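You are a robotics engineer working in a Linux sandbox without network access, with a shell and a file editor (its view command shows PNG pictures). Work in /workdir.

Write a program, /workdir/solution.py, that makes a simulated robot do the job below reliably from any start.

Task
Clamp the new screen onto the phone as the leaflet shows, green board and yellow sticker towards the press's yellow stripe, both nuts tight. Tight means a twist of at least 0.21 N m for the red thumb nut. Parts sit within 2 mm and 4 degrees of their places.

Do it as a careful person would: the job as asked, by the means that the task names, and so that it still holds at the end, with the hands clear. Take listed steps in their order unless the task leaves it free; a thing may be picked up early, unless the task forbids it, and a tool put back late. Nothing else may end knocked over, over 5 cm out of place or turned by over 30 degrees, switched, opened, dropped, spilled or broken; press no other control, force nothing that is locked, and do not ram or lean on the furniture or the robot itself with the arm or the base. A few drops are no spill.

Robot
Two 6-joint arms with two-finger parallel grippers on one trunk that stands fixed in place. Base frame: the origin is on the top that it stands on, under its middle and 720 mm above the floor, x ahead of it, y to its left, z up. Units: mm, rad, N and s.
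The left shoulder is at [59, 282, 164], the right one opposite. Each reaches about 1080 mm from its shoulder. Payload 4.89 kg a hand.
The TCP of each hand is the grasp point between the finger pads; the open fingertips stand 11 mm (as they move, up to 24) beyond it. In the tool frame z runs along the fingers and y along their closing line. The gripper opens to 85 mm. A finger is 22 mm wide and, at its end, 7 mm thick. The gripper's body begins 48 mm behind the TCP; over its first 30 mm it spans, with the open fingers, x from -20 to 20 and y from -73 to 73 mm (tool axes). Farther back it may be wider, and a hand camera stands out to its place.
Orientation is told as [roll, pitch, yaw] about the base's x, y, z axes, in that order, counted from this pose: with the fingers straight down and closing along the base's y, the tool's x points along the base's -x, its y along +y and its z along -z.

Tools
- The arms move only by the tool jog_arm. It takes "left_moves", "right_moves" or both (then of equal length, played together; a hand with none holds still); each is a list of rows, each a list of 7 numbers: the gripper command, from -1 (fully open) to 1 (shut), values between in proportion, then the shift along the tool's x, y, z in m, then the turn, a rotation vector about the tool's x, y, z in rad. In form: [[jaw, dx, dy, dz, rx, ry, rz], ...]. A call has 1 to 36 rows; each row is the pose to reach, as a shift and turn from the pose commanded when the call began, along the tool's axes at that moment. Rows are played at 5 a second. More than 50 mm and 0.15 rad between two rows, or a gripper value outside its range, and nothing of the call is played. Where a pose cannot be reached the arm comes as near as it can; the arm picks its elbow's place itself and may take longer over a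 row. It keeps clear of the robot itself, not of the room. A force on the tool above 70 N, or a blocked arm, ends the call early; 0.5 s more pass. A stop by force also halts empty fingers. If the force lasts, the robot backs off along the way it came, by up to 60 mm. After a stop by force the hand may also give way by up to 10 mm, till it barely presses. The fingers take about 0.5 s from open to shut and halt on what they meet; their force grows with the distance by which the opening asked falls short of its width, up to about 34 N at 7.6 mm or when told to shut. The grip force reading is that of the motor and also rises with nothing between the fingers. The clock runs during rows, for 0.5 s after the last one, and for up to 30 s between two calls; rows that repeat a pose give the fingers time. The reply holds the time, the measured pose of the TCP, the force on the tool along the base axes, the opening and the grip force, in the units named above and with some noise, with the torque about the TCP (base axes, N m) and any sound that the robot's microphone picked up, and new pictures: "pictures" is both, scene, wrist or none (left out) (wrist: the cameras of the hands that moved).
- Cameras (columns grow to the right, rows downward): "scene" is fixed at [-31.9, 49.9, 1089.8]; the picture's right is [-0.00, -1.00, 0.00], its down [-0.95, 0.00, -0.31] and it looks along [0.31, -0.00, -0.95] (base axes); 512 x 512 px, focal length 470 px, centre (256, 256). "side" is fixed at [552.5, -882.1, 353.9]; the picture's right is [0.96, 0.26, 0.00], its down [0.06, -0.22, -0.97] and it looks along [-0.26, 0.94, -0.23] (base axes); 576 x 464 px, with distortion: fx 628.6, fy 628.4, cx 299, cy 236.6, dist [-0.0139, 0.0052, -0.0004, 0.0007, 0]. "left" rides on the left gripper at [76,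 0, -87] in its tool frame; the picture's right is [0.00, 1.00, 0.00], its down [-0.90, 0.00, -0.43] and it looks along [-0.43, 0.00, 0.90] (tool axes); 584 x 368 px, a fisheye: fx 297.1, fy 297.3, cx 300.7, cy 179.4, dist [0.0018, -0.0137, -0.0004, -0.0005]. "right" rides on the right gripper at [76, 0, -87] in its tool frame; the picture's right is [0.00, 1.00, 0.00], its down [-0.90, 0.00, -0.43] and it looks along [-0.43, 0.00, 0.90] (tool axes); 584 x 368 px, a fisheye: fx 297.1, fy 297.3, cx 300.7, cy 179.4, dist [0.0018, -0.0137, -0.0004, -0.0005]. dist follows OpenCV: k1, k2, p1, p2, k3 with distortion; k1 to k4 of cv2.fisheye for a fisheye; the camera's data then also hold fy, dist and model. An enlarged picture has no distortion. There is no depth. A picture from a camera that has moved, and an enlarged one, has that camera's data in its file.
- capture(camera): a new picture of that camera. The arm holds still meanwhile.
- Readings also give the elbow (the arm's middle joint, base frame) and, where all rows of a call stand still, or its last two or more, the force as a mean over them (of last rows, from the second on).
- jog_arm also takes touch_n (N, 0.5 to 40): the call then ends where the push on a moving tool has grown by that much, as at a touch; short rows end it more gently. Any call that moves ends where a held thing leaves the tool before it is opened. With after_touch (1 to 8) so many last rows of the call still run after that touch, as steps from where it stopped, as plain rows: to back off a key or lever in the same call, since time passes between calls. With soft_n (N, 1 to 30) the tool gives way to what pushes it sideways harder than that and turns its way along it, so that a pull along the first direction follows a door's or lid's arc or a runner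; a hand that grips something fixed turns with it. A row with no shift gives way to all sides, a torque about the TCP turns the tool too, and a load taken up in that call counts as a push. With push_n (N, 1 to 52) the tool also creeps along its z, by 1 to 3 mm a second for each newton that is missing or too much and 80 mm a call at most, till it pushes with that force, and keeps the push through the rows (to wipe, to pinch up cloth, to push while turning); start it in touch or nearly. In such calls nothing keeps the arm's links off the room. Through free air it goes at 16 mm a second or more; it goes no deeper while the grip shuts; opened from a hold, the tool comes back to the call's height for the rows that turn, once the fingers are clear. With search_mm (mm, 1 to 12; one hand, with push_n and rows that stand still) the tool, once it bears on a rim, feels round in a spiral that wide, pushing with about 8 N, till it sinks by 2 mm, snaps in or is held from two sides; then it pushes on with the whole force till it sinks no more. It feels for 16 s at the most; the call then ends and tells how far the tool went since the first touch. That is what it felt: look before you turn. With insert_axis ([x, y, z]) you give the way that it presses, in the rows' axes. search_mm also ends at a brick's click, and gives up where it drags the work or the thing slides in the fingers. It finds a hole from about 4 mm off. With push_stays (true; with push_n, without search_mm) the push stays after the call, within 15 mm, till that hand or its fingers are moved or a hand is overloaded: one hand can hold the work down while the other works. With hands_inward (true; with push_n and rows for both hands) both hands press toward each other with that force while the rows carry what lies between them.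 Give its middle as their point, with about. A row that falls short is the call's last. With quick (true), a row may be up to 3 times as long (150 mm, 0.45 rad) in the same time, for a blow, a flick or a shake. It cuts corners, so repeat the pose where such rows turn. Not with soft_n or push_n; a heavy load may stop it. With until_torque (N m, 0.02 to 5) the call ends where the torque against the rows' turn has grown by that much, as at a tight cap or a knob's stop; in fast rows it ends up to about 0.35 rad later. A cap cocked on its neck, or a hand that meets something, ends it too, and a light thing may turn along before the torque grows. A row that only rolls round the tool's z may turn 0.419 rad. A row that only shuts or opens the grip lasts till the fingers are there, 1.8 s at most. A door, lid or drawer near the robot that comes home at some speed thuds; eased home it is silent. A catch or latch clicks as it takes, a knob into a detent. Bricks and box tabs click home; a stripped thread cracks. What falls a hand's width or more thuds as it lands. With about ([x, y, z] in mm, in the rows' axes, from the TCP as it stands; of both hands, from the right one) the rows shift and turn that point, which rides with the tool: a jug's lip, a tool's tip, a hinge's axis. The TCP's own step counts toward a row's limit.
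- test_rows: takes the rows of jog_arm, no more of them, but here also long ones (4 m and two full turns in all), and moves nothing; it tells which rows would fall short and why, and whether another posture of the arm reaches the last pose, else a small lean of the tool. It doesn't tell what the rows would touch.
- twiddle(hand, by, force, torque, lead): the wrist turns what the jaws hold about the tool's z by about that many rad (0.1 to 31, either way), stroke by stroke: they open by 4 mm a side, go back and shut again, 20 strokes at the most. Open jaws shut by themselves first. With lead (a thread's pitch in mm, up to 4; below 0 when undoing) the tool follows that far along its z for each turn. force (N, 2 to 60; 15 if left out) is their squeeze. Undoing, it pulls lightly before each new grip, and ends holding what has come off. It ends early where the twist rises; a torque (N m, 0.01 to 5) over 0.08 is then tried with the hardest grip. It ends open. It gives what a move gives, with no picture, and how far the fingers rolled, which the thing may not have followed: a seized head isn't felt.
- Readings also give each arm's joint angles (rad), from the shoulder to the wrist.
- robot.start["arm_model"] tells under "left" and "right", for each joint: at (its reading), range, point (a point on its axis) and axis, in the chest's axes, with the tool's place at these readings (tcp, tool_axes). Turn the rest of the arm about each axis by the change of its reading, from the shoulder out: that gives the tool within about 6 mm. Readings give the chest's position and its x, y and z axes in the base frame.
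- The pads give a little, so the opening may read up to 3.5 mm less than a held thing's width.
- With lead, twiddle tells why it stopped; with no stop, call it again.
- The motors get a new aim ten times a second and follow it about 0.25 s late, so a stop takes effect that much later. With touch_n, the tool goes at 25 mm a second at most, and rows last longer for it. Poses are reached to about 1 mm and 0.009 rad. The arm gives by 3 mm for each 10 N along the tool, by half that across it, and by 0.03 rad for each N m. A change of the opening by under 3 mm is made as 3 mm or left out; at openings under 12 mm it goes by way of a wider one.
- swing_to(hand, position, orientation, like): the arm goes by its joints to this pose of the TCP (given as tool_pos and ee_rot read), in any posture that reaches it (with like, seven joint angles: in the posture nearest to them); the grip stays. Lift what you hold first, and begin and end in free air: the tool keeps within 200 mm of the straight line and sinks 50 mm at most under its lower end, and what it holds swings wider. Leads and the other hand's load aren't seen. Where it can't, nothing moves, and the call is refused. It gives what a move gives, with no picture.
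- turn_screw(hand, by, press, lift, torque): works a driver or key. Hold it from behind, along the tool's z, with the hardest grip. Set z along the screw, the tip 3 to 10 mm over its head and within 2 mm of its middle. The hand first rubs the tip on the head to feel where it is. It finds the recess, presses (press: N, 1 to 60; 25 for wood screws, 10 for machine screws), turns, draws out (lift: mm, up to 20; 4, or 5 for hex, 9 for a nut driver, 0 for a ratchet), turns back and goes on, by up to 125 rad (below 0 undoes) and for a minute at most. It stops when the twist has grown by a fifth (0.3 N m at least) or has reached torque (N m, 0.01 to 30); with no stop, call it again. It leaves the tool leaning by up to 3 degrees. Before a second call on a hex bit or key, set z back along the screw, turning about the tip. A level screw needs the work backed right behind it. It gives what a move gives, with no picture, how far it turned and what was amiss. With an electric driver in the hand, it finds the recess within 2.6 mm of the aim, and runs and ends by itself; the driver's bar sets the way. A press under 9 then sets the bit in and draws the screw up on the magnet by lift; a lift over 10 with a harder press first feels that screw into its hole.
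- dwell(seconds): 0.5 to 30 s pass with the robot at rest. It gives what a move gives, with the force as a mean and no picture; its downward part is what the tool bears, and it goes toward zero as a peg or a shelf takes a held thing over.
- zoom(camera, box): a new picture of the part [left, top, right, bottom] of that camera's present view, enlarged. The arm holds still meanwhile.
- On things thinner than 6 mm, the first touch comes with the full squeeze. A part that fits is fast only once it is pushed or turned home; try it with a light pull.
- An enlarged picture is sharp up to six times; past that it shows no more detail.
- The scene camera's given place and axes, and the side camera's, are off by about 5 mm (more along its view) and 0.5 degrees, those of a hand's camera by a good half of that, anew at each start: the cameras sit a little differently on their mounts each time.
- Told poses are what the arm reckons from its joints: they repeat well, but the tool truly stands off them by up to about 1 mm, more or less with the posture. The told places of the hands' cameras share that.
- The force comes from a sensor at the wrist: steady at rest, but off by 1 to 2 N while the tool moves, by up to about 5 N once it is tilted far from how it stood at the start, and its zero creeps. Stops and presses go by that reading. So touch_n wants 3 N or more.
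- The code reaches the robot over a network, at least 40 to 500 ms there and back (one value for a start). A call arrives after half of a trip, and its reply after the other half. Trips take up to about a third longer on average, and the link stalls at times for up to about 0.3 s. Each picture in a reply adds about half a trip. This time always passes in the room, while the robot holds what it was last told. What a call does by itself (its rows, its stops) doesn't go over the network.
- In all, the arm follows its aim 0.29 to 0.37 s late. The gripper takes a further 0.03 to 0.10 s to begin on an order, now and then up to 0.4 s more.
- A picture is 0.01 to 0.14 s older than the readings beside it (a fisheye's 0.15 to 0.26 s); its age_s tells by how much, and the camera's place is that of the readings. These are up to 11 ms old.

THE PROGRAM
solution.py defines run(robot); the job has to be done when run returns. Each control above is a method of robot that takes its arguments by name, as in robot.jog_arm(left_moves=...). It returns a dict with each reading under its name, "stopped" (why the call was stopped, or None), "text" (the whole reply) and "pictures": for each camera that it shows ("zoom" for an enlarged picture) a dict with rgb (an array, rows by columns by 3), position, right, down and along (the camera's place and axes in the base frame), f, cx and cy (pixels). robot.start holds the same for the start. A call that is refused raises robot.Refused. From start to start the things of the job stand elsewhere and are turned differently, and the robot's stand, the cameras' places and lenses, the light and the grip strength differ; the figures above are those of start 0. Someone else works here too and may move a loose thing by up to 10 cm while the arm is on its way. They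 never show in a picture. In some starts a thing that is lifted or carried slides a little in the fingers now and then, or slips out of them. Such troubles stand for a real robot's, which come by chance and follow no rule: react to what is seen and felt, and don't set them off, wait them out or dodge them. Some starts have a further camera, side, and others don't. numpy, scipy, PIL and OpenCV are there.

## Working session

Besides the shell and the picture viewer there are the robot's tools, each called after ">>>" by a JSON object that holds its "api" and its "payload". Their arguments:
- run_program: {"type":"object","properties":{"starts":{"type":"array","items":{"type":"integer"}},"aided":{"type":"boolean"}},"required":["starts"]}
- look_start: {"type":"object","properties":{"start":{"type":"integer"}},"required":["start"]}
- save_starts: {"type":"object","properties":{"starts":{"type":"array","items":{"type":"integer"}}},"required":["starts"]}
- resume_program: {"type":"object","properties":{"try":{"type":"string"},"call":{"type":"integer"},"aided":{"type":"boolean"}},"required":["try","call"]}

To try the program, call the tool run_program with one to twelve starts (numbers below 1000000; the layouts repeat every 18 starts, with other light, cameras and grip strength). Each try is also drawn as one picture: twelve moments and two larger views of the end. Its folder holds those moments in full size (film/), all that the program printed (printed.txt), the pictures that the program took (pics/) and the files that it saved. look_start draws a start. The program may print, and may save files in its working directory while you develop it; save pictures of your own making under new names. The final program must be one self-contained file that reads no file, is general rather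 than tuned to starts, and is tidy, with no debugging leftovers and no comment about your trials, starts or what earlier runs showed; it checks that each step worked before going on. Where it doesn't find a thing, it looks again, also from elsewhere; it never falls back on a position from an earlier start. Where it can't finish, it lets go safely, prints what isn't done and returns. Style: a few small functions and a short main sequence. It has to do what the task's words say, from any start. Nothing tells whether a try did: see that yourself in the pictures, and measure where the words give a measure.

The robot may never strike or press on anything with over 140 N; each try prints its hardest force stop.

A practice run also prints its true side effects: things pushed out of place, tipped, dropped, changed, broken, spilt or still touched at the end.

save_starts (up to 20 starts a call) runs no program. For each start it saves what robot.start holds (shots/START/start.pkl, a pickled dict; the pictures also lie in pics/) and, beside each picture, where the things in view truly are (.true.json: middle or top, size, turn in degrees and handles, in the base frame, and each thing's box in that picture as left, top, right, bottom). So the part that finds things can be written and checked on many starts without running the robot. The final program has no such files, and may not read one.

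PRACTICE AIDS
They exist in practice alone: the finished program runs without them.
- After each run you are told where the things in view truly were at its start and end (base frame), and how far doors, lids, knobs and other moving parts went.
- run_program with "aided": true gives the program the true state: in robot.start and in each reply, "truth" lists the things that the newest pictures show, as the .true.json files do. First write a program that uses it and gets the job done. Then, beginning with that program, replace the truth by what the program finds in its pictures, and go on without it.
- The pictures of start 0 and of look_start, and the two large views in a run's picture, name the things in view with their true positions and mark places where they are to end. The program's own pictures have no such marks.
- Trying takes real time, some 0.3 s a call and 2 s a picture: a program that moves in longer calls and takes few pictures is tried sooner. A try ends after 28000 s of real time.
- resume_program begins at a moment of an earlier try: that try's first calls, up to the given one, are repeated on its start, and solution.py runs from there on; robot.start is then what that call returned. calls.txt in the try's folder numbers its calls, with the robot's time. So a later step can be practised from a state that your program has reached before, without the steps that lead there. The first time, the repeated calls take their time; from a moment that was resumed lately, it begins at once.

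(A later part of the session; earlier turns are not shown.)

View /workdir/v/a.png

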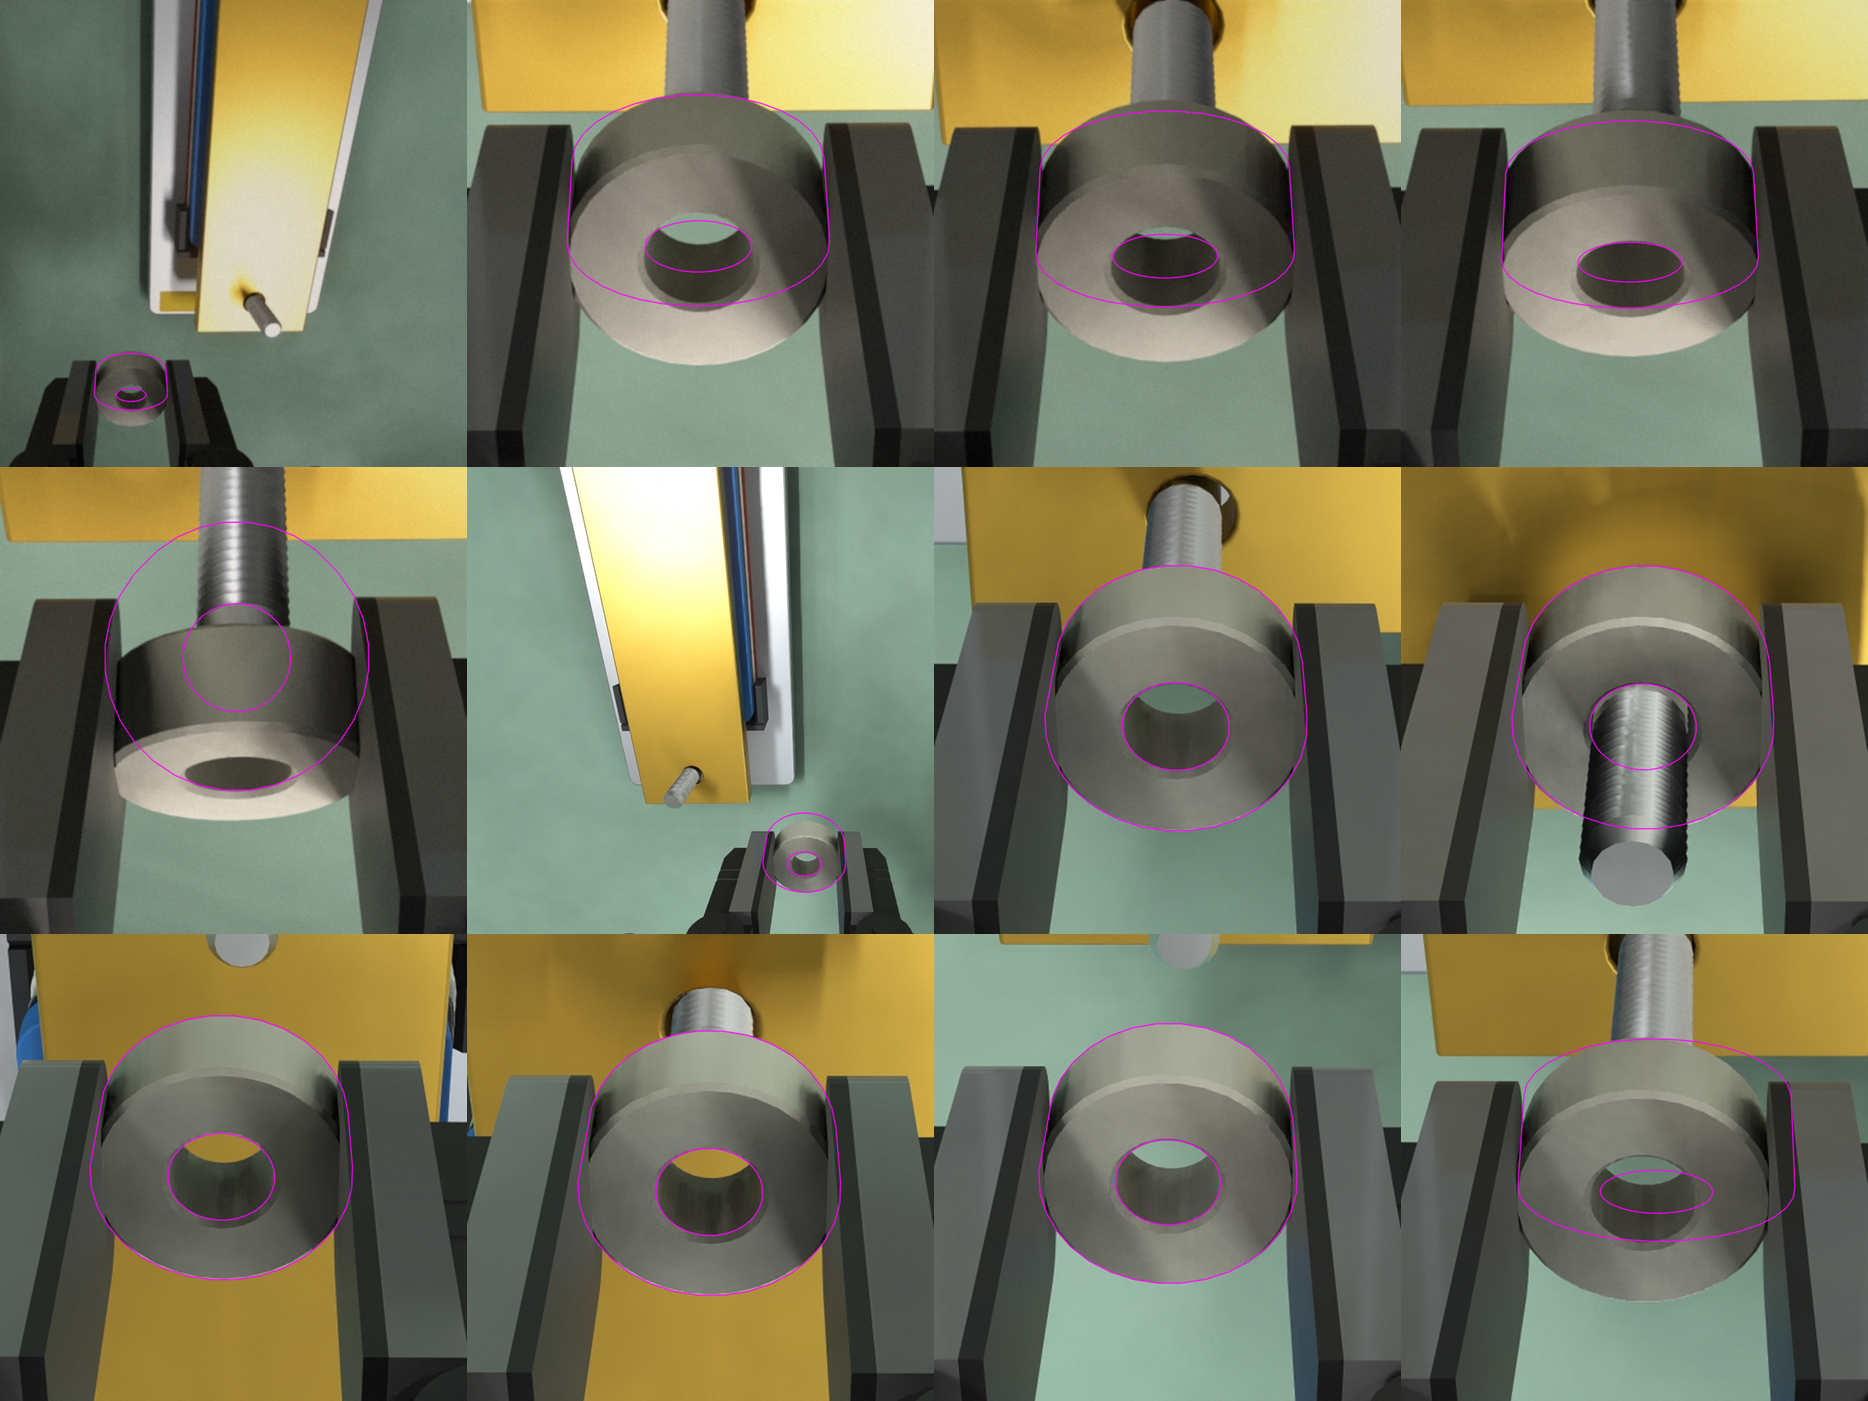

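```bash
cd /workdir && ls && cat build.sh ex.sh && wc -l src/*.py && cat src/a_models.py src/b_vision.py
```

```text
build.sh
col.py
ex.sh
exp
geo.py
lib0.py
lib1.py
m1.pkl
m1.py
m2.py
mont.py
pics
runs
sh2.py
sh3.py
sh4.py
sh5.py
sh6.py
sh7.py
sh8.py
shape.py
shots
solution.py
src
start0
t_col.py
t_ph.py
t_spot.py
tab.py
v
cd /workdir; cat src/a_models.py src/b_vision.py src/c_arm.py src/d_job.py > solution.py; python3 -c "import solution"
cd /workdir; cat src/a_models.py src/b_vision.py src/c_arm.py src/d_job.py exp/$1.py > solution.py; python3 -c "import solution"
  104 src/a_models.py
  188 src/b_vision.py
  123 src/c_arm.py
  295 src/d_job.py
  710 total
"""Clamp a new screen onto a phone in the screen press, in the leaflet's order.

Poses are 4x4 matrices in mm. A hand's frame sits at its TCP, with z up, y along the
closing line and x pointing away from its camera. A thing's frame sits in the middle of
its underside, with x toward the end that belongs at the press's yellow stripe.
"""
from collections import namedtuple
from copy import copy

import cv2
import numpy as np
from numpy.linalg import inv, norm
from scipy.ndimage import gaussian_filter, map_coordinates
from scipy.optimize import least_squares
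from scipy.spatial.transform import Rotation


class Trouble(Exception):
    """A step cannot be finished."""


# ---------------------------------------------------------------- poses

def pose(x=0.0, y=0.0, z=0.0, roll=0.0, pitch=0.0, yaw=0.0):
    matrix = np.eye(4)
    matrix[:3, :3] = Rotation.from_euler("xyz", [roll, pitch, yaw]).as_matrix()
    matrix[:3, 3] = x, y, z
    return matrix


def numbers(matrix):
    """The arguments of pose() that give this matrix."""
    return np.r_[matrix[:3, 3], Rotation.from_matrix(matrix[:3, :3]).as_euler("xyz")]


def moved(matrix, points):
    return points @ matrix[:3, :3].T + matrix[:3, 3]


def raised(matrix, by):
    return pose(z=by) @ matrix


def tilt(matrix):
    return np.arccos(min(matrix[2, 2], 1.0))


def wrap(angle):
    return (angle + np.pi) % (2 * np.pi) - np.pi


# ---------------------------------------------------------------- the things of the job

Face = namedtuple("Face", "points colour sign", defaults=[1])  # convex; sign -1 is a hole
Thing = namedtuple("Thing", "name length width height ways faces")  # ways 0 is round


def slab(length, width, radius, levels, x=0.0, y=0.0):
    """Corner points of a rounded rectangle, or a disc, at each of the given heights."""
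    angles = (np.arange(32) + 0.5) * np.pi / 16
    rim = np.c_[np.cos(angles), np.sin(angles)]
    rim = np.unique(radius * rim + np.sign(rim) * (np.array([length, width]) / 2 - radius), axis=0)
    return np.array([[x + u, y + v, z] for z in levels for u, v in rim])


def disc(diameter, levels, x=0.0):
    return slab(diameter, diameter, diameter / 2, levels, x)


def brackets():
    """The eight chamfered walls that hold the stack at its corners."""
    end = np.r_[slab(4, 21, 0, [16, 34.4], 66.6, 23.1), slab(2.4, 21, 0, [36], 67.4, 23.1)]
    side = np.r_[slab(21, 4, 0, [16, 34.4], 58.1, 31.6), slab(21, 2.4, 0, [36], 58.1, 32.4)]
    return [Face(wall * [u, v, 1], "dark") for wall in (end, side) for u in (1, -1) for v in (1, -1)]


STUDS = (86.0, -86.0)
STUD_TOP = 75.0
BRACKET_TOP = 36.0
PLATE = Thing("press", 214, 92, 16, 1, [
    Face(slab(213.2, 91.2, 5, [15.7]), "pale"),
    Face(slab(11.8, 79.8, 0, [16], 99.1), "yellow")])
EMPTY_PRESS = PLATE._replace(faces=PLATE.faces + brackets())
RED_PAD = Thing("red pad", 128, 58, 6, 2, [Face(slab(128, 58, 6, [0.5, 5.7]), "red")])
BLUE_PAD = Thing("blue pad", 128, 58, 6, 2, [Face(slab(128, 58, 6, [0.5, 5.7]), "blue")])
PHONE = Thing("phone body", 128, 58, 8, 1, [
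    Face(slab(128, 58, 6, [7.9]), "pale"),
    Face(slab(66, 46, 2, [6.1], -8), "dark"),
    Face(slab(30, 50, 2, [6.1], 45), "green"),
    Face(slab(12, 8, 0, [6.1], -51), "orange")])
SCREEN = Thing("screen", 128, 58, 4, 1, [
    Face(slab(127.9, 57.9, 6, [3.8]), "dark"),
    Face(slab(14.2, 30.2, 2, [4], 54.1), "yellow")])
BAR = Thing("pressure bar", 202, 50, 10, 2, [Face(slab(202, 50, 0, [9.8]), "yellow")] + [
    Face(disc(9.6, [9.8], x), "yellow", -1) for x in STUDS])
COLLAR = Thing("collar", 22, 22, 9, 0, [
    Face(disc(22.1, [0.5, 8.5]), "white"), Face(disc(9, [8.5]), "white", -1)])
NUT = Thing("thumb nut", 30, 30, 15, 0, [
    Face(disc(30.2, [5.6, 14.5]), "red"), Face(disc(8.7, [14.6]), "red", -1)])

# The leaflet's steps: each part, and its seat along the press and above the bench.
STEPS = [(RED_PAD, 0, 16), (PHONE, 0, 22), (SCREEN, 0, 28), (BLUE_PAD, 0, 32), (BAR, 0, 38),
         *[(COLLAR, x, 48) for x in STUDS], *[(NUT, x, 57) for x in STUDS]]


# ---------------------------------------------------------------- seeing

CELL = 2.0
BENCH = np.stack(np.meshgrid(np.arange(-140, 700, CELL), np.arange(-480, 560, CELL), indexing="ij"), -1)
CONTRAST = {"red": (1, -1, 0), "blue": (-1, 0, 1), "green": (-1, 1, 0), "yellow": (1, 0, -1), "orange": (1, 0, -1),
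            "dark": (-0.33, -0.33, -0.33), "pale": (0.4, 0, 0.6)}


def camera_pose(picture):
    axes = np.array([picture["right"], picture["down"], picture["along"]]).T
    matrix = pose(*picture["position"])
    matrix[:3, :3] = Rotation.from_matrix(axes).as_matrix()
    return matrix


class View:
    """A picture and the pose of its camera."""

    def __init__(self, picture, camera=None):
        self.data = picture
        self.camera = camera_pose(picture) if camera is None else camera
        self.rgb = gaussian_filter(picture["rgb"].astype(np.float32), (0.8, 0.8, 0))
        self.hidden = np.zeros(self.rgb.shape[:2], np.uint8)

    def behind(self, solids):
        """The same view, with whatever lies behind these convex solids left out."""
        view = copy(self)
        view.hidden = self.hidden.copy()
        for points in solids:
            hull = cv2.convexHull(self.project(points).clip(-9999, 9999).astype(np.int32))
            cv2.fillConvexPoly(view.hidden, hull, 1)
            cv2.polylines(view.hidden, [hull], True, 1, int(self.data["f"] / 100) + 2)
        return view

    def project(self, points, change=np.eye(4)):
        """Pixels of points in the base frame."""
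        local = moved(inv(self.camera @ change), points)
        across, depth = norm(local[..., :2], axis=-1) + 1e-9, local[..., 2]
        if self.data.get("model") == "fisheye":
            angle = np.arctan2(across, depth)
            radius = angle * np.polyval([*self.data["dist"][::-1], 1], angle ** 2)
        else:
            radius = across / np.maximum(depth, 1e-3)
        centre = [self.data["cx"] - 0.5, self.data["cy"] - 0.5]
        return local[..., :2] * (self.data["f"] * radius / across)[..., None] + centre

    def colours(self, z):
        """Masks over BENCH of the colours seen on the level z, judged against the mat's."""
        pixels = self.project(np.dstack([BENCH, np.full(BENCH.shape[:2], z)])).astype(np.float32)
        rgb = cv2.remap(self.rgb, pixels, None, cv2.INTER_LINEAR) + 4
        seen = rgb.max(2) > 5
        logs = np.log(rgb / mat_colour(rgb[seen]))
        red, blue, light = logs[..., 0] - logs[..., 1], logs[..., 2] - logs[..., 1], logs.mean(2)
        mat = (abs(red) < 0.085) & (abs(blue) < 0.13) & (light > -1.3)
        grey = ~mat & (red > -0.05) & (red < 0.5) & (blue > -0.2)
        masks = {"mat": mat, "red": (red > 0.6) & (blue > -0.45), "blue": (red < -0.2) & (blue > 0.3),
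                 "green": (red < -0.11) & (blue < 0), "yellow": (red > 0.15) & (blue < -0.4),
                 "dark": grey & (light < -0.4), "pale": grey & (light > -0.5), "white": grey & (light > 0.1)}
        return {name: (mask & seen).astype(np.float32) for name, mask in masks.items()}


def mat_colour(samples):
    """The commonest greenish colour among the samples."""
    hues = np.log(samples[:, [0, 2]] / samples[:, [1]])
    counts, reds, blues = np.histogram2d(*hues.T, bins=(35, 50), range=((-0.8, -0.1), (-0.6, 0.4)))
    red, blue = np.unravel_index(gaussian_filter(counts, 1).argmax(), counts.shape)
    distance = norm(hues - [reds[red] + 0.01, blues[blue] + 0.01], axis=1)
    return np.median(samples[distance < distance.min() + 0.08], 0)


def at(field, points):
    """Values of a field over BENCH at these points."""
    cells = (np.atleast_2d(points)[:, :2] - BENCH[0, 0]) / CELL
    return map_coordinates(field, cells.T, order=1, mode="nearest")


def paint(image, points, value, origin=BENCH[0, 0]):
    """Fill the outline of points, as seen from above."""
    cells = np.round((points[:, :2] - origin) / CELL * 16).astype(np.int32)
    cv2.fillConvexPoly(image, cv2.convexHull(cells[:, ::-1].copy()), value, shift=4)


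def distance_to(mask):
    return CELL * cv2.distanceTransform((mask == 0).astype(np.uint8), cv2.DIST_L2, 5)


def spot(view, thing, z=0.0):
    """Where the thing's pattern of colours shows, lying at height z: (score, pose), best first."""
    masks = view.colours(z + thing.height)
    fields = [0.5 + 0.5 * masks["mat"] - masks[thing.faces[0].colour]]
    fields += [masks.get(face.colour) if face.sign > 0 else None for face in thing.faces]
    half = int((np.hypot(thing.length, thing.width) / 2 + 12) / CELL)
    origin = np.full(2, -half * CELL)
    best, best_yaw = np.zeros((2, *BENCH.shape[:2]))
    for yaw in np.arange(0, 2 * np.pi / thing.ways, np.pi / 36) if thing.ways else [0]:
        labels = np.full((2 * half + 1,) * 2, -1, np.int32)
        for margin, label in ((18, 0), (6, -1)):
            ring = slab(thing.length + margin, thing.width + margin, 14, [0])
            paint(labels, moved(pose(yaw=yaw), ring), label, origin)
        for label, face in enumerate(thing.faces, 1):
            paint(labels, moved(pose(yaw=yaw), face.points), label, origin)
        score = np.ones(BENCH.shape[:2])
        for label, field in enumerate(fields):
            if field is not None:
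                region = (labels == label).astype(np.float32)
                score *= cv2.filter2D(field, -1, region / region.sum()).clip(0)
        best_yaw[score > best] = yaw
        best = np.maximum(best, score)
    found = []
    while best.max() > 0.2 and len(found) < 4:
        cell = np.unravel_index(best.argmax(), best.shape)
        found.append((best[cell], pose(*BENCH[cell], z, yaw=best_yaw[cell])))
        best[norm(BENCH - BENCH[cell], axis=2) < 0.7 * thing.length] = 0
    return found


def edges(view, face, place, reach, change):
    """Find a face's outline within reach (mm) of where it should show.

    Returns, for each point of the outline that lies in the picture: the point on the thing,
    the pixel found, the outline's normal in mm per pixel, and whether the edge is clear.
    """
    corners = view.project(moved(place, face.points), change).astype(np.float32)
    hull = cv2.convexHull(corners, returnPoints=False)[:, 0]
    points, normals = [], []
    for i, j in zip(hull, np.roll(hull, -1)):
        count = int(norm(face.points[j] - face.points[i]) / 1.5) + 1
        points += list(np.linspace(face.points[i], face.points[j], 2 * count + 1)[1::2])
        normals += [(corners[j] - corners[i])[::-1] * [1, -1]] * count
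    points, normals = np.array(points), np.array(normals) / (norm(normals, axis=1)[:, None] + 1e-9)
    pixels = view.project(moved(place, points), change)
    scale = view.data["f"] / norm(moved(place, points.mean(0)) - view.camera[:3, 3])
    steps = np.arange(-int(reach * scale) - 3, int(reach * scale) + 4)
    rays = pixels[:, None] + normals[:, None] * steps[:, None]
    profile = cv2.remap(view.rgb, rays.astype(np.float32), None, cv2.INTER_LINEAR, borderMode=cv2.BORDER_REPLICATE)
    if face.colour in CONTRAST:
        slope = (profile[:, :-2] - profile[:, 2:]) @ CONTRAST[face.colour] * face.sign
    else:  # white may show lighter or darker than its ground
        ratio = np.log((profile[:, :-2] + 20) / (profile[:, 2:] + 20))
        slope = 250 * norm(ratio - 0.6 * ratio.mean(2, keepdims=True), axis=2)
    peak = (slope * (1 - 0.5 * (steps[1:-1] / steps[-1]) ** 2))[:, 1:-1].argmax(1) + 1
    before, top, after = (slope[np.arange(len(peak)), peak + k] for k in (-1, 0, 1))
    offset = steps[1:-1][peak] + (0.5 * (before - after) / np.minimum(before - 2 * top + after, -1e-3)).clip(-1, 1)
    clear = (top > max(5, 0.25 * np.percentile(top, 80))) & (peak > 1) & (peak < slope.shape[1] - 2)
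    inside = ((pixels > 2) & (pixels < np.array(view.hidden.shape[::-1]) - 3)).all(1)
    inside &= map_coordinates(view.hidden, pixels.T[::-1], order=0) == 0
    return [a[inside] for a in (points, pixels + normals * offset[:, None], normals / scale, clear)]


def fit(views, thing, guess, spread, reach, squeeze=1e-6, camera_spread=()):
    """Fit the thing's outlines to the pictures, from a guess that is good to about spread.

    Returns its pose, the share of its outlines that the pictures bear out, and the change of
    the camera's mount, which is fitted too if camera_spread is given.
    """
    spread = np.r_[spread, squeeze, camera_spread]
    state = np.zeros(len(spread))

    def unpack(values):
        return guess @ pose(*values[:6]) @ np.diag([1, 1 + values[6], 1, 1]), pose(*values[7:])

    def misses(values):
        place, change = unpack(values)
        return np.concatenate([((view.project(moved(place, points), change) - pixels) * normals).sum(1)
                               for view, (points, pixels, normals, _) in zip(views, found)])

    for span in np.geomspace(reach, 0.8, 5):
        place, change = unpack(state)
        found = [[np.concatenate(column) for column in
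                  zip(*[edges(view, face, place, span, change) for face in thing.faces])] for view in views]
        clear = np.concatenate([columns[3] for columns in found])
        if clear.sum() < 12:
            return guess, 0.0, np.eye(4)
        weight = np.sqrt(clear.sum() / len(views) / 8) * 0.15

        def residuals(values):
            return np.r_[soften(misses(values)[clear], span / 4), weight * soften(values / spread, 2.0)]

        state = least_squares(residuals, state, x_scale=spread, max_nfev=12).x
    support = np.mean(clear & (abs(misses(state)) < 0.5))
    return guess @ pose(*state[:6]), support, pose(*state[7:])


def soften(errors, scale):
    """Errors as least squares should see them, so that those far beyond scale count little."""
    return np.sign(errors) * scale * np.sqrt(np.log1p((errors / scale) ** 2))
```

```bash
cd /workdir && cat src/c_arm.py
```

```text
# ---------------------------------------------------------------- moving

TOOL_AXES = np.array([-1.0, 1.0, -1.0])  # the tool's axes, as signs of the hand frame's
WRIST_OFFSET = 138.0  # how far the TCP lies beside the plane that an arm swings in
JOINT_STEPS = np.array([0.5, 0.5, 0.5, 0.002, 0.002, 0.005])  # the miss that the motors' steps explain
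OPEN = 85.0


def fingertips(opening):
    """How far the fingertips stand beyond the TCP."""
    return np.interp(opening, [22, 30, 44, 58, 72, 85], [24.5, 24.1, 22.2, 19.8, 16.0, 11.2])


def line(start, goal, step=40.0):
    """Poses along a straight line, one for each row."""
    shift = goal[:3, 3] - start[:3, 3]
    turn = Rotation.from_matrix(start[:3, :3].T @ goal[:3, :3]).as_rotvec()
    poses = []
    for part in np.linspace(0, 1, int(max(norm(shift) / step, norm(turn) / 0.12)) + 2)[1:]:
        poses.append(pose(*start[:3, 3] + part * shift))
        poses[-1][:3, :3] = start[:3, :3] @ Rotation.from_rotvec(part * turn).as_matrix()
    return poses


class Arm:
    """One arm, with its gripper and hand camera."""

    def __init__(self, robot, side):
        self.robot, self.side, self.reply = robot, side, robot.start
        self.outward = 1 if side == "left" else -1
        self.base = np.array(robot.start["arm_model"][side]["point"][0][:2])
        self.lens = robot.start["pictures"][side]
        self.mount = inv(self.pose) @ camera_pose(self.lens)
        self.aim, self.opening = self.pose, OPEN

    def read(self, name):
        return np.array(self.reply[f"{self.side}_{name}"])

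    @property
    def pose(self):
        return pose(*self.read("tool_pos"), *self.read("ee_rot"))

    def rows(self, poses):
        rows, last = [], np.zeros(3)
        for target in poses:
            step = inv(self.aim) @ target
            turn = Rotation.from_matrix(step[:3, :3]).as_rotvec()
            last = min(turn, turn * (1 - 2 * np.pi / (norm(turn) + 1e-9)), key=lambda t: norm(t - last))
            rows.append(np.r_[1 - 2 * self.opening / OPEN, step[:3, 3] * TOOL_AXES / 1000, last * TOOL_AXES].tolist())
        return {f"{self.side}_moves": rows}

    def reaches(self, poses):
        some = poses[::-(len(poses) // 30 + 1)][::-1]
        return "every row is in reach" in self.robot.test_rows(**self.rows(some))["text"]

    def play(self, poses, **options):
        """Run through the poses. False if the arm was stopped or fell short."""
        for first in range(0, len(poses), 24):
            chunk = poses[first:first + 24]
            self.reply = self.robot.jog_arm(**self.rows(chunk), **options)
            miss = numbers(inv(chunk[-1]) @ self.pose)
            if self.reply["stopped"] or norm(miss[:3]) > 4 or norm(miss[3:]) > 0.04:
                self.aim = self.pose
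                return False
            # Rows count from the commanded pose, which is not told: it is reckoned from the misses.
            self.aim = chunk[-1] @ pose(*miss - 0.75 * miss.clip(-JOINT_STEPS, JOINT_STEPS))
        return True

    def move(self, goal, step=40.0, **options):
        return self.play(line(self.aim, goal, step) + [goal], **options)

    def jaws(self, opening):
        self.opening = min(opening, OPEN)
        self.play([self.aim] * 3)

    def polar(self, place):
        """Distance and bearing from the arm's base, height, tilt, and the last joint's twist."""
        x, y, z, roll, pitch, yaw = numbers(place) - [*self.base, 0, 0, 0, 0]
        distance, bearing = np.hypot(x, y), np.arctan2(y, x)
        return np.array([distance, bearing, z, roll, pitch, wrap(yaw - self.heading(distance, bearing))])

    def heading(self, distance, bearing):
        return bearing + self.outward * np.arcsin(min(WRIST_OFFSET / distance, 1))

    def from_polar(self, distance, bearing, z, roll=0.0, pitch=0.0, twist=0.0):
        x, y = self.base + distance * np.array([np.cos(bearing), np.sin(bearing)])
        return pose(x, y, z, roll, pitch, twist + self.heading(distance, bearing))

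    def route(self, goal, hub):
        """Poses that lead up, round the arm's base and down. Wide turns are made over the hub."""
        start, end, middle = self.polar(self.aim), self.polar(goal), self.polar(hub)
        stops = [start, start.copy(), end.copy(), end]
        if abs(end[5] - start[5]) > 0.6:
            stops[2:2] = [np.r_[middle[:5], start[5]], np.r_[middle[:5], end[5]]]
        for stop in stops[1:-1]:
            stop[2] = max(start[2], end[2])
        poses = []
        for a, b in zip(stops, stops[1:]):
            span = abs(b - a)
            length = norm([span[0], span[1] * max(a[0], b[0]), span[2]])
            count = int(max(length / 32, (span[3:].sum() + 1.5 * span[1] + span[0] / 400) / 0.13) + 0.98)
            poses += [self.from_polar(*a + (b - a) * k / count) for k in range(1, count + 1)]
            poses += poses[-1:] * (count > 0)
        return poses + [goal]

    def look(self, points=None):
        """A picture from the hand camera, enlarged on these points if any are given."""
        camera = self.pose @ self.mount
        if points is None:
            return View(self.robot.capture(camera=self.side)["pictures"][self.side], camera)
        pixels = View(self.lens, camera).project(points)
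        size = np.array(self.lens["rgb"].shape[1::-1])
        low, high = (pixels.min(0) - 18).clip(0, size - 60), (pixels.max(0) + 18).clip(60, size)
        box = [int(edge) for edge in (*low, *high)]
        return View(self.robot.zoom(camera=self.side, box=box)["pictures"]["zoom"], camera)

    def fingers(self):
        """The two fingers as convex solids in the base frame."""
        gap = self.read("gripper_width") / 2
        return [moved(self.pose, np.r_[slab(22, 7, 0, [2 - fingertips(2 * gap)], 0, side * (gap + 3.5)),
                                       slab(26, 14, 0, [-4], 0, side * (gap + 7)),
                                       slab(36, 50, 0, [25, 45], 0, side * (gap + 20))]) for side in (1, -1)]
```

```bash
cd /workdir && cat src/d_job.py
```

```text
# ---------------------------------------------------------------- the job

HOVER = 135.0  # TCP height from which things are looked at; what is held then clears the studs
HIGH = 370.0  # TCP height that clears the leaflets
LYING = (8, 8, 1, 0.02, 0.02, 0.15)  # how well a spotted thing's pose is known
HELD = (4, 1, 2, 0.01, 0.08, 0.02)  # how a thing may shift in the fingers
SUPPORT = 0.45  # the share of a thing's outlines that a picture must bear out


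def outline(thing, place):
    return moved(place, slab(thing.length, thing.width, 6 if thing.ways else thing.width / 2, [0, thing.height]))


def alike(thing, seen, other):
    """Of the poses in which a symmetrical thing looks as seen, the one nearest to other."""
    turn = numbers(inv(seen) @ other)[5]
    if thing.ways:
        turn = round(turn * thing.ways / (2 * np.pi)) * 2 * np.pi / thing.ways
    return seen @ pose(yaw=turn)


def flat(place):
    x, y, _, _, _, yaw = numbers(place)
    return pose(x, y, yaw=yaw)


def fmt(m):
    n = numbers(m)
    return f"[{n[0]:.2f} {n[1]:.2f} {n[2]:.2f} | {np.degrees(n[3]):.2f} {np.degrees(n[4]):.2f} {np.degrees(n[5]):.2f}]"


class Job:
    def __init__(self, robot):
        self.robot = robot
        self.arms = [Arm(robot, side) for side in ("left", "right")]
        self.arm = None
        self.press = pose(260, 0, 0)
        self.placed = []  # (thing, its seat in the press's frame)
        self.overviews = []
        self.taken = []
        self.to_tall = None

    # ---- getting about

    @property
    def hub(self):
        return pose(*self.press[:2, 3], HOVER)

    def go(self, goal, arm=None):
        arm = arm or self.arm
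        if not arm.play(arm.route(goal, self.hub)):
            raise Trouble(f"the {arm.side} arm could not get through")

    def park(self, arm):
        """Fold an arm back behind its shoulder, where the other arm can reach past it."""
        self.go(arm.from_polar(330, arm.outward * 2.2, HIGH), arm)

    def use(self, arm):
        """Bring this arm out over the middle of the bench, and the other one away."""
        if arm is not self.arm:
            if self.arm:
                self.park(self.arm)
            self.arm = arm
            self.go(arm.from_polar(*arm.polar(self.hub)[:2], HIGH))

    def survey(self):
        """Two wide pictures of the bench from the working arm, looking out and looking back."""
        arm, views = self.arm, []
        for x, yaw in ((350, 0), (250, -arm.outward * 0.9 * np.pi)):
            self.go(pose(x, arm.outward * 120, HIGH, yaw=yaw))
            views.append(arm.look())
        return views

    # ---- the press

    def start(self):
        """Survey the bench, and measure the press and each hand camera's mount."""
        self.park(self.arms[1])
        for arm in self.arms:
            self.use(arm)
            views = self.survey()
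            self.spot_press(views)
            self.calibrate(views)
            self.overviews += views
        self.map_bench()

    def spot_press(self, views):
        found = [hit for view in views for hit in spot(view, PLATE)]
        found = found or spot(View(self.robot.capture(camera="scene")["pictures"]["scene"]), PLATE)
        if not found:
            raise Trouble("the press is nowhere to be seen")
        self.press = max(found, key=lambda hit: hit[0])[1]

    def calibrate(self, earlier):
        """Fit the press and the camera's mount together, to views from four sides."""
        arm, press, views = self.arm, self.press, []
        stands = [press @ pose(x, 0, HOVER, yaw=yaw)
                  for x, yaw in ((-15, 0), (15, np.pi), (50, np.pi / 2), (-50, -np.pi / 2))]
        for stand in sorted(stands, key=lambda place: arm.polar(place)[5]):
            if abs(arm.polar(stand)[5]) < 2.95:
                self.go(stand)
                views.append(arm.look(outline(PLATE, press)))
                press, support, change = fit(views, EMPTY_PRESS, press, (8, 8, 0.01, 0.004, 0.004, 0.1), 12,
                                             camera_spread=(3, 3, 6, 0.006, 0.006, 0.006))
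                press[2, 3], arm.mount = 0, arm.mount @ change
                for view in views + earlier:
                    view.camera = view.camera @ change
        print("cal", arm.side, fmt(press), round(support, 2), fmt(arm.mount))
        if support < SUPPORT:
            raise Trouble("the press could not be measured")
        self.press = flat(press)

    def map_bench(self):
        """Note where things stand that are too big to be parts."""
        taken = (sum(view.colours(0)["mat"] for view in self.overviews) == 0).astype(np.uint8)
        paint(taken, moved(self.press, slab(PLATE.length + 30, PLATE.width + 30, 0, [0])), 0)
        tall = cv2.morphologyEx(taken, cv2.MORPH_OPEN, np.ones((37, 37)))
        self.to_tall = distance_to(cv2.dilate(tall, np.ones((15, 15))) & taken)

    def see_press(self, view, covers, shift):
        """The press's pose in a picture, if it lies within shift (mm) of where it was."""
        covers = covers + self.arm.fingers() + [outline(thing, self.press @ seat) for thing, seat in self.placed]
        press, support, _ = fit([view.behind(covers)], EMPTY_PRESS, self.press,
                                (shift / 2, shift / 2, 0.4, 0.002, 0.002, shift / 200), shift + 1)
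        print("  press", fmt(inv(self.press) @ press), round(support, 2))
        return press if support > SUPPORT else None

    # ---- picking a part up

    def sightings(self, thing, views):
        found = [(score, place, view) for view in views for score, place in spot(view, thing)
                 if at(self.to_tall, place[:3, 3]) > 8]
        return [hit[1:] for hit in sorted(found, key=lambda hit: -hit[0])]

    def grips(self, arm, thing, place, view):
        """Hand poses that grip the thing, those with most room about them first."""
        to_any = distance_to(cv2.morphologyEx(1 - view.colours(0)["mat"], cv2.MORPH_OPEN, np.ones((2, 2))))
        height = fingertips(thing.width) + 0.2 * thing.height
        yaws = np.arange(0, 2 * np.pi, np.pi if thing.ways else np.pi / 12)
        ranked = []
        for shift in (0, 15, -15, 30, -30, 48, -48) if thing.ways else (0,):
            for yaw in yaws:
                grip = place @ pose(shift, 0, height, yaw=yaw)
                fingers = moved(grip, slab(22, thing.width + 28, 0, [0]))
                body = moved(grip, np.array([[0, 66, 0], [0, -66, 0], [-85, 0, 0]]))
                studs = norm(body[:2, None, :2] - moved(self.press, np.array([[x, 0, 0] for x in STUDS]))[:, :2], axis=2)
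                twist = arm.polar(grip)[5]
                cost = (abs(shift) / 3 + abs(twist) + 2 * abs(twist - arm.polar(arm.aim)[5])
                        + 3 * (5 - at(to_any, fingers)).clip(0).sum()
                        + 0.5 * (35 - at(self.to_tall, body)).clip(0).sum() + 2 * (28 - studs).clip(0).sum())
                if abs(twist) < 2.9:
                    ranked.append((cost, grip))
        return [grip for _, grip in sorted(ranked, key=lambda pair: pair[0])]

    def plan_grip(self, thing, place, view):
        """Choose the arm and a grip that it can reach."""
        def effort(arm):
            distance = arm.polar(place)[0]
            return distance - 150 * (arm is self.arm) + 1000 * (distance < 290)

        for arm in sorted(self.arms, key=effort):
            self.use(arm)
            for grip in self.grips(arm, thing, place, view)[:16]:
                above = raised(grip, HOVER - grip[2, 3])
                if arm.reaches(arm.route(above, self.hub) + line(above, grip)):
                    return grip
        return None

    def approach(self, thing, place, view):
        """Close in on a sighting, looking again on the way. Returns the thing's pose and the grip."""
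        for _ in range(5):
            grip = self.plan_grip(thing, place, view)
            if grip is None:
                return None
            arm, above = self.arm, raised(grip, HOVER - grip[2, 3])
            arm.opening = min(thing.width + 14, OPEN)
            self.go(above)
            view = arm.look()
            fits = [fit([view], thing, guess, LYING, 8)[:2] for _, guess in spot(view, thing, place[2, 3])
                    if norm(guess[:2, 3] - place[:2, 3]) < 160 and at(self.to_tall, guess[:3, 3]) > 8]
            print("  hover", arm.side, [(fmt(p), float(round(s, 2))) for p, s in fits if s > 0.3])
            fits = [seen for seen, support in fits if support > SUPPORT]
            if not fits:
                return None
            seen = min(fits, key=lambda seen: norm(seen[:2, 3] - place[:2, 3]))
            seen = alike(thing, seen, place)
            change, hold, place = numbers(inv(place) @ seen), inv(place) @ grip, seen
            if norm(change[:2]) > 12 or abs(change[5]) > 0.15:
                continue
            arm.move(raised(place @ hold, 35))
            seen, support, _ = fit([arm.look(outline(thing, place))], thing, place, LYING, 4)
            print("  low", fmt(seen), round(support, 2))
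            if support > SUPPORT:
                seen = alike(thing, seen, place)
                return seen, seen @ hold
            arm.move(above)
        return None

    def pick(self, thing):
        """Find the thing and lift it. Returns its pose in the hand."""
        for place, view in self.sightings(thing, self.overviews):
            if any(norm(place[:2, 3] - spot_[:2, 3]) < 25 for spot_ in self.taken):
                continue
            found = self.approach(thing, place, view)
            if not found:
                continue
            arm, (place, grip) = self.arm, found
            arm.move(raised(grip, 20))
            ok = arm.move(grip, 4, touch_n=6)
            arm.jaws(0)
            held = inv(arm.pose) @ place
            if not thing.ways:
                held = held @ pose(yaw=-numbers(held)[5])
            print("  grip", ok, fmt(held), arm.read("gripper_width"), arm.read("grip_force"), arm.read("contact_force"))
            self.taken.append(place)
            away = 25 * grip[:2, 3] / norm(grip[:2, 3]) * (norm(grip[:2, 3]) < 150)
            low = raised(arm.aim, 22)
            arm.play(line(arm.aim, low, 12) + line(low, pose(*away) @ low) +
                     line(pose(*away) @ low, pose(*away, HOVER - low[2, 3]) @ low))
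            return held
        raise Trouble(f"the {thing.name} was not found")

    # ---- putting a part in

    def in_hand(self, view, thing, held):
        """The held thing's pose in the hand, measured anew."""
        hand = self.arm.pose
        seen, support, _ = fit([view], thing, hand @ held, HELD, 6, squeeze=0.05 if "pad" in thing.name else 1e-6)
        held = inv(hand) @ alike(thing, seen, hand @ held)
        print("  in hand", fmt(held), round(support, 2), self.arm.read("gripper_width"))
        return held

    def put(self, thing, held, x, z):
        arm = self.arm
        seats = [pose(x, 0, z, yaw=yaw) for yaw in (0, np.pi)[:1 if thing.ways == 1 else 2]]
        twists = [arm.polar(self.press @ s @ inv(held))[5] for s in seats]
        seat = seats[np.argmin([abs(t - arm.polar(arm.aim)[5]) + 10 * (abs(t) > 2.6) for t in twists])]
        if not thing.ways:
            seat = seats[int(x < 0)]
        rim = (BRACKET_TOP if z < BRACKET_TOP else STUD_TOP) - z
        goal = self.press @ seat @ inv(held)
        self.go(pose(55, 0, HOVER - goal[2, 3]) @ goal)
        view = arm.look(np.r_[outline(thing, arm.pose @ held), outline(PLATE, self.press)])
        held = self.in_hand(view, thing, held)
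        self.press = flat(self.see_press(view, [outline(thing, arm.pose @ held)], 6))
        goal = self.press @ seat @ inv(held)
        arm.move(raised(goal, HOVER - goal[2, 3]))
        for attempt in range(4):
            arm.move(self.press @ seat @ pose(z=rim + 5) @ inv(held), 15)
            view = arm.look(outline(thing, arm.pose @ held))
            held = self.in_hand(view, thing, held)
            press = self.see_press(view, [outline(thing, arm.pose @ held)], 1) if z < BRACKET_TOP else None
            place = (self.press if press is None else press) @ seat
            arm.move(place @ pose(z=rim + 2) @ inv(held))
            print("  before", fmt(inv(place) @ arm.pose @ held), arm.read("contact_force"))
            if thing is NUT:
                return self.screw(place, held)
            free = arm.move(place @ pose(z=-2.5) @ inv(held), 1.5, touch_n=8)
            held = self.in_hand(arm.look(outline(thing, arm.pose @ held)), thing, held)
            off = inv(place) @ arm.pose @ held
            print("  down", free, fmt(off), arm.read("contact_force"), arm.read("torque"))
            if off[2, 3] < 1.5:
                break
        arm.jaws(thing.width + 12)
        self.placed.append((thing, seat))
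        self.check(thing, seat)

    def check(self, thing, seat):
        arm = self.arm
        stand = self.press @ pose(seat[0, 3] / 2, 0, HOVER, yaw=numbers(inv(self.press) @ arm.aim)[5] // np.pi * 0)
        self.go(raised(arm.aim, HOVER - arm.aim[2, 3]) @ pose(-15))
        view = arm.look(np.r_[outline(PLATE, self.press), outline(thing, self.press @ seat)])
        press = self.see_press(view, [], 4)
        seen, support, _ = fit([view.behind(arm.fingers())], thing, press @ seat, (1, 1, 3, 0.03, 0.03, 0.03), 3)
        print("  seated", fmt(inv(press @ seat) @ seen), round(support, 2))
        self.press = flat(press)

    def screw(self, place, held):
        import pickle
        pickle.dump((place, held, self.press, [a.mount for a in self.arms], self.arm.side, self.arm.aim), open("state.pkl", "wb"))
        print(repr((place.tolist(), held.tolist(), self.arm.side)))
        raise Trouble("stop here")


def run(robot):
    job = Job(robot)
    job.start()
    try:
        for thing, x, z in STEPS:
            print("=====", thing.name, job.arm.reply["time"])
            job.put(thing, job.pick(thing), x, z)
    except Trouble as e:
        print(e)
```

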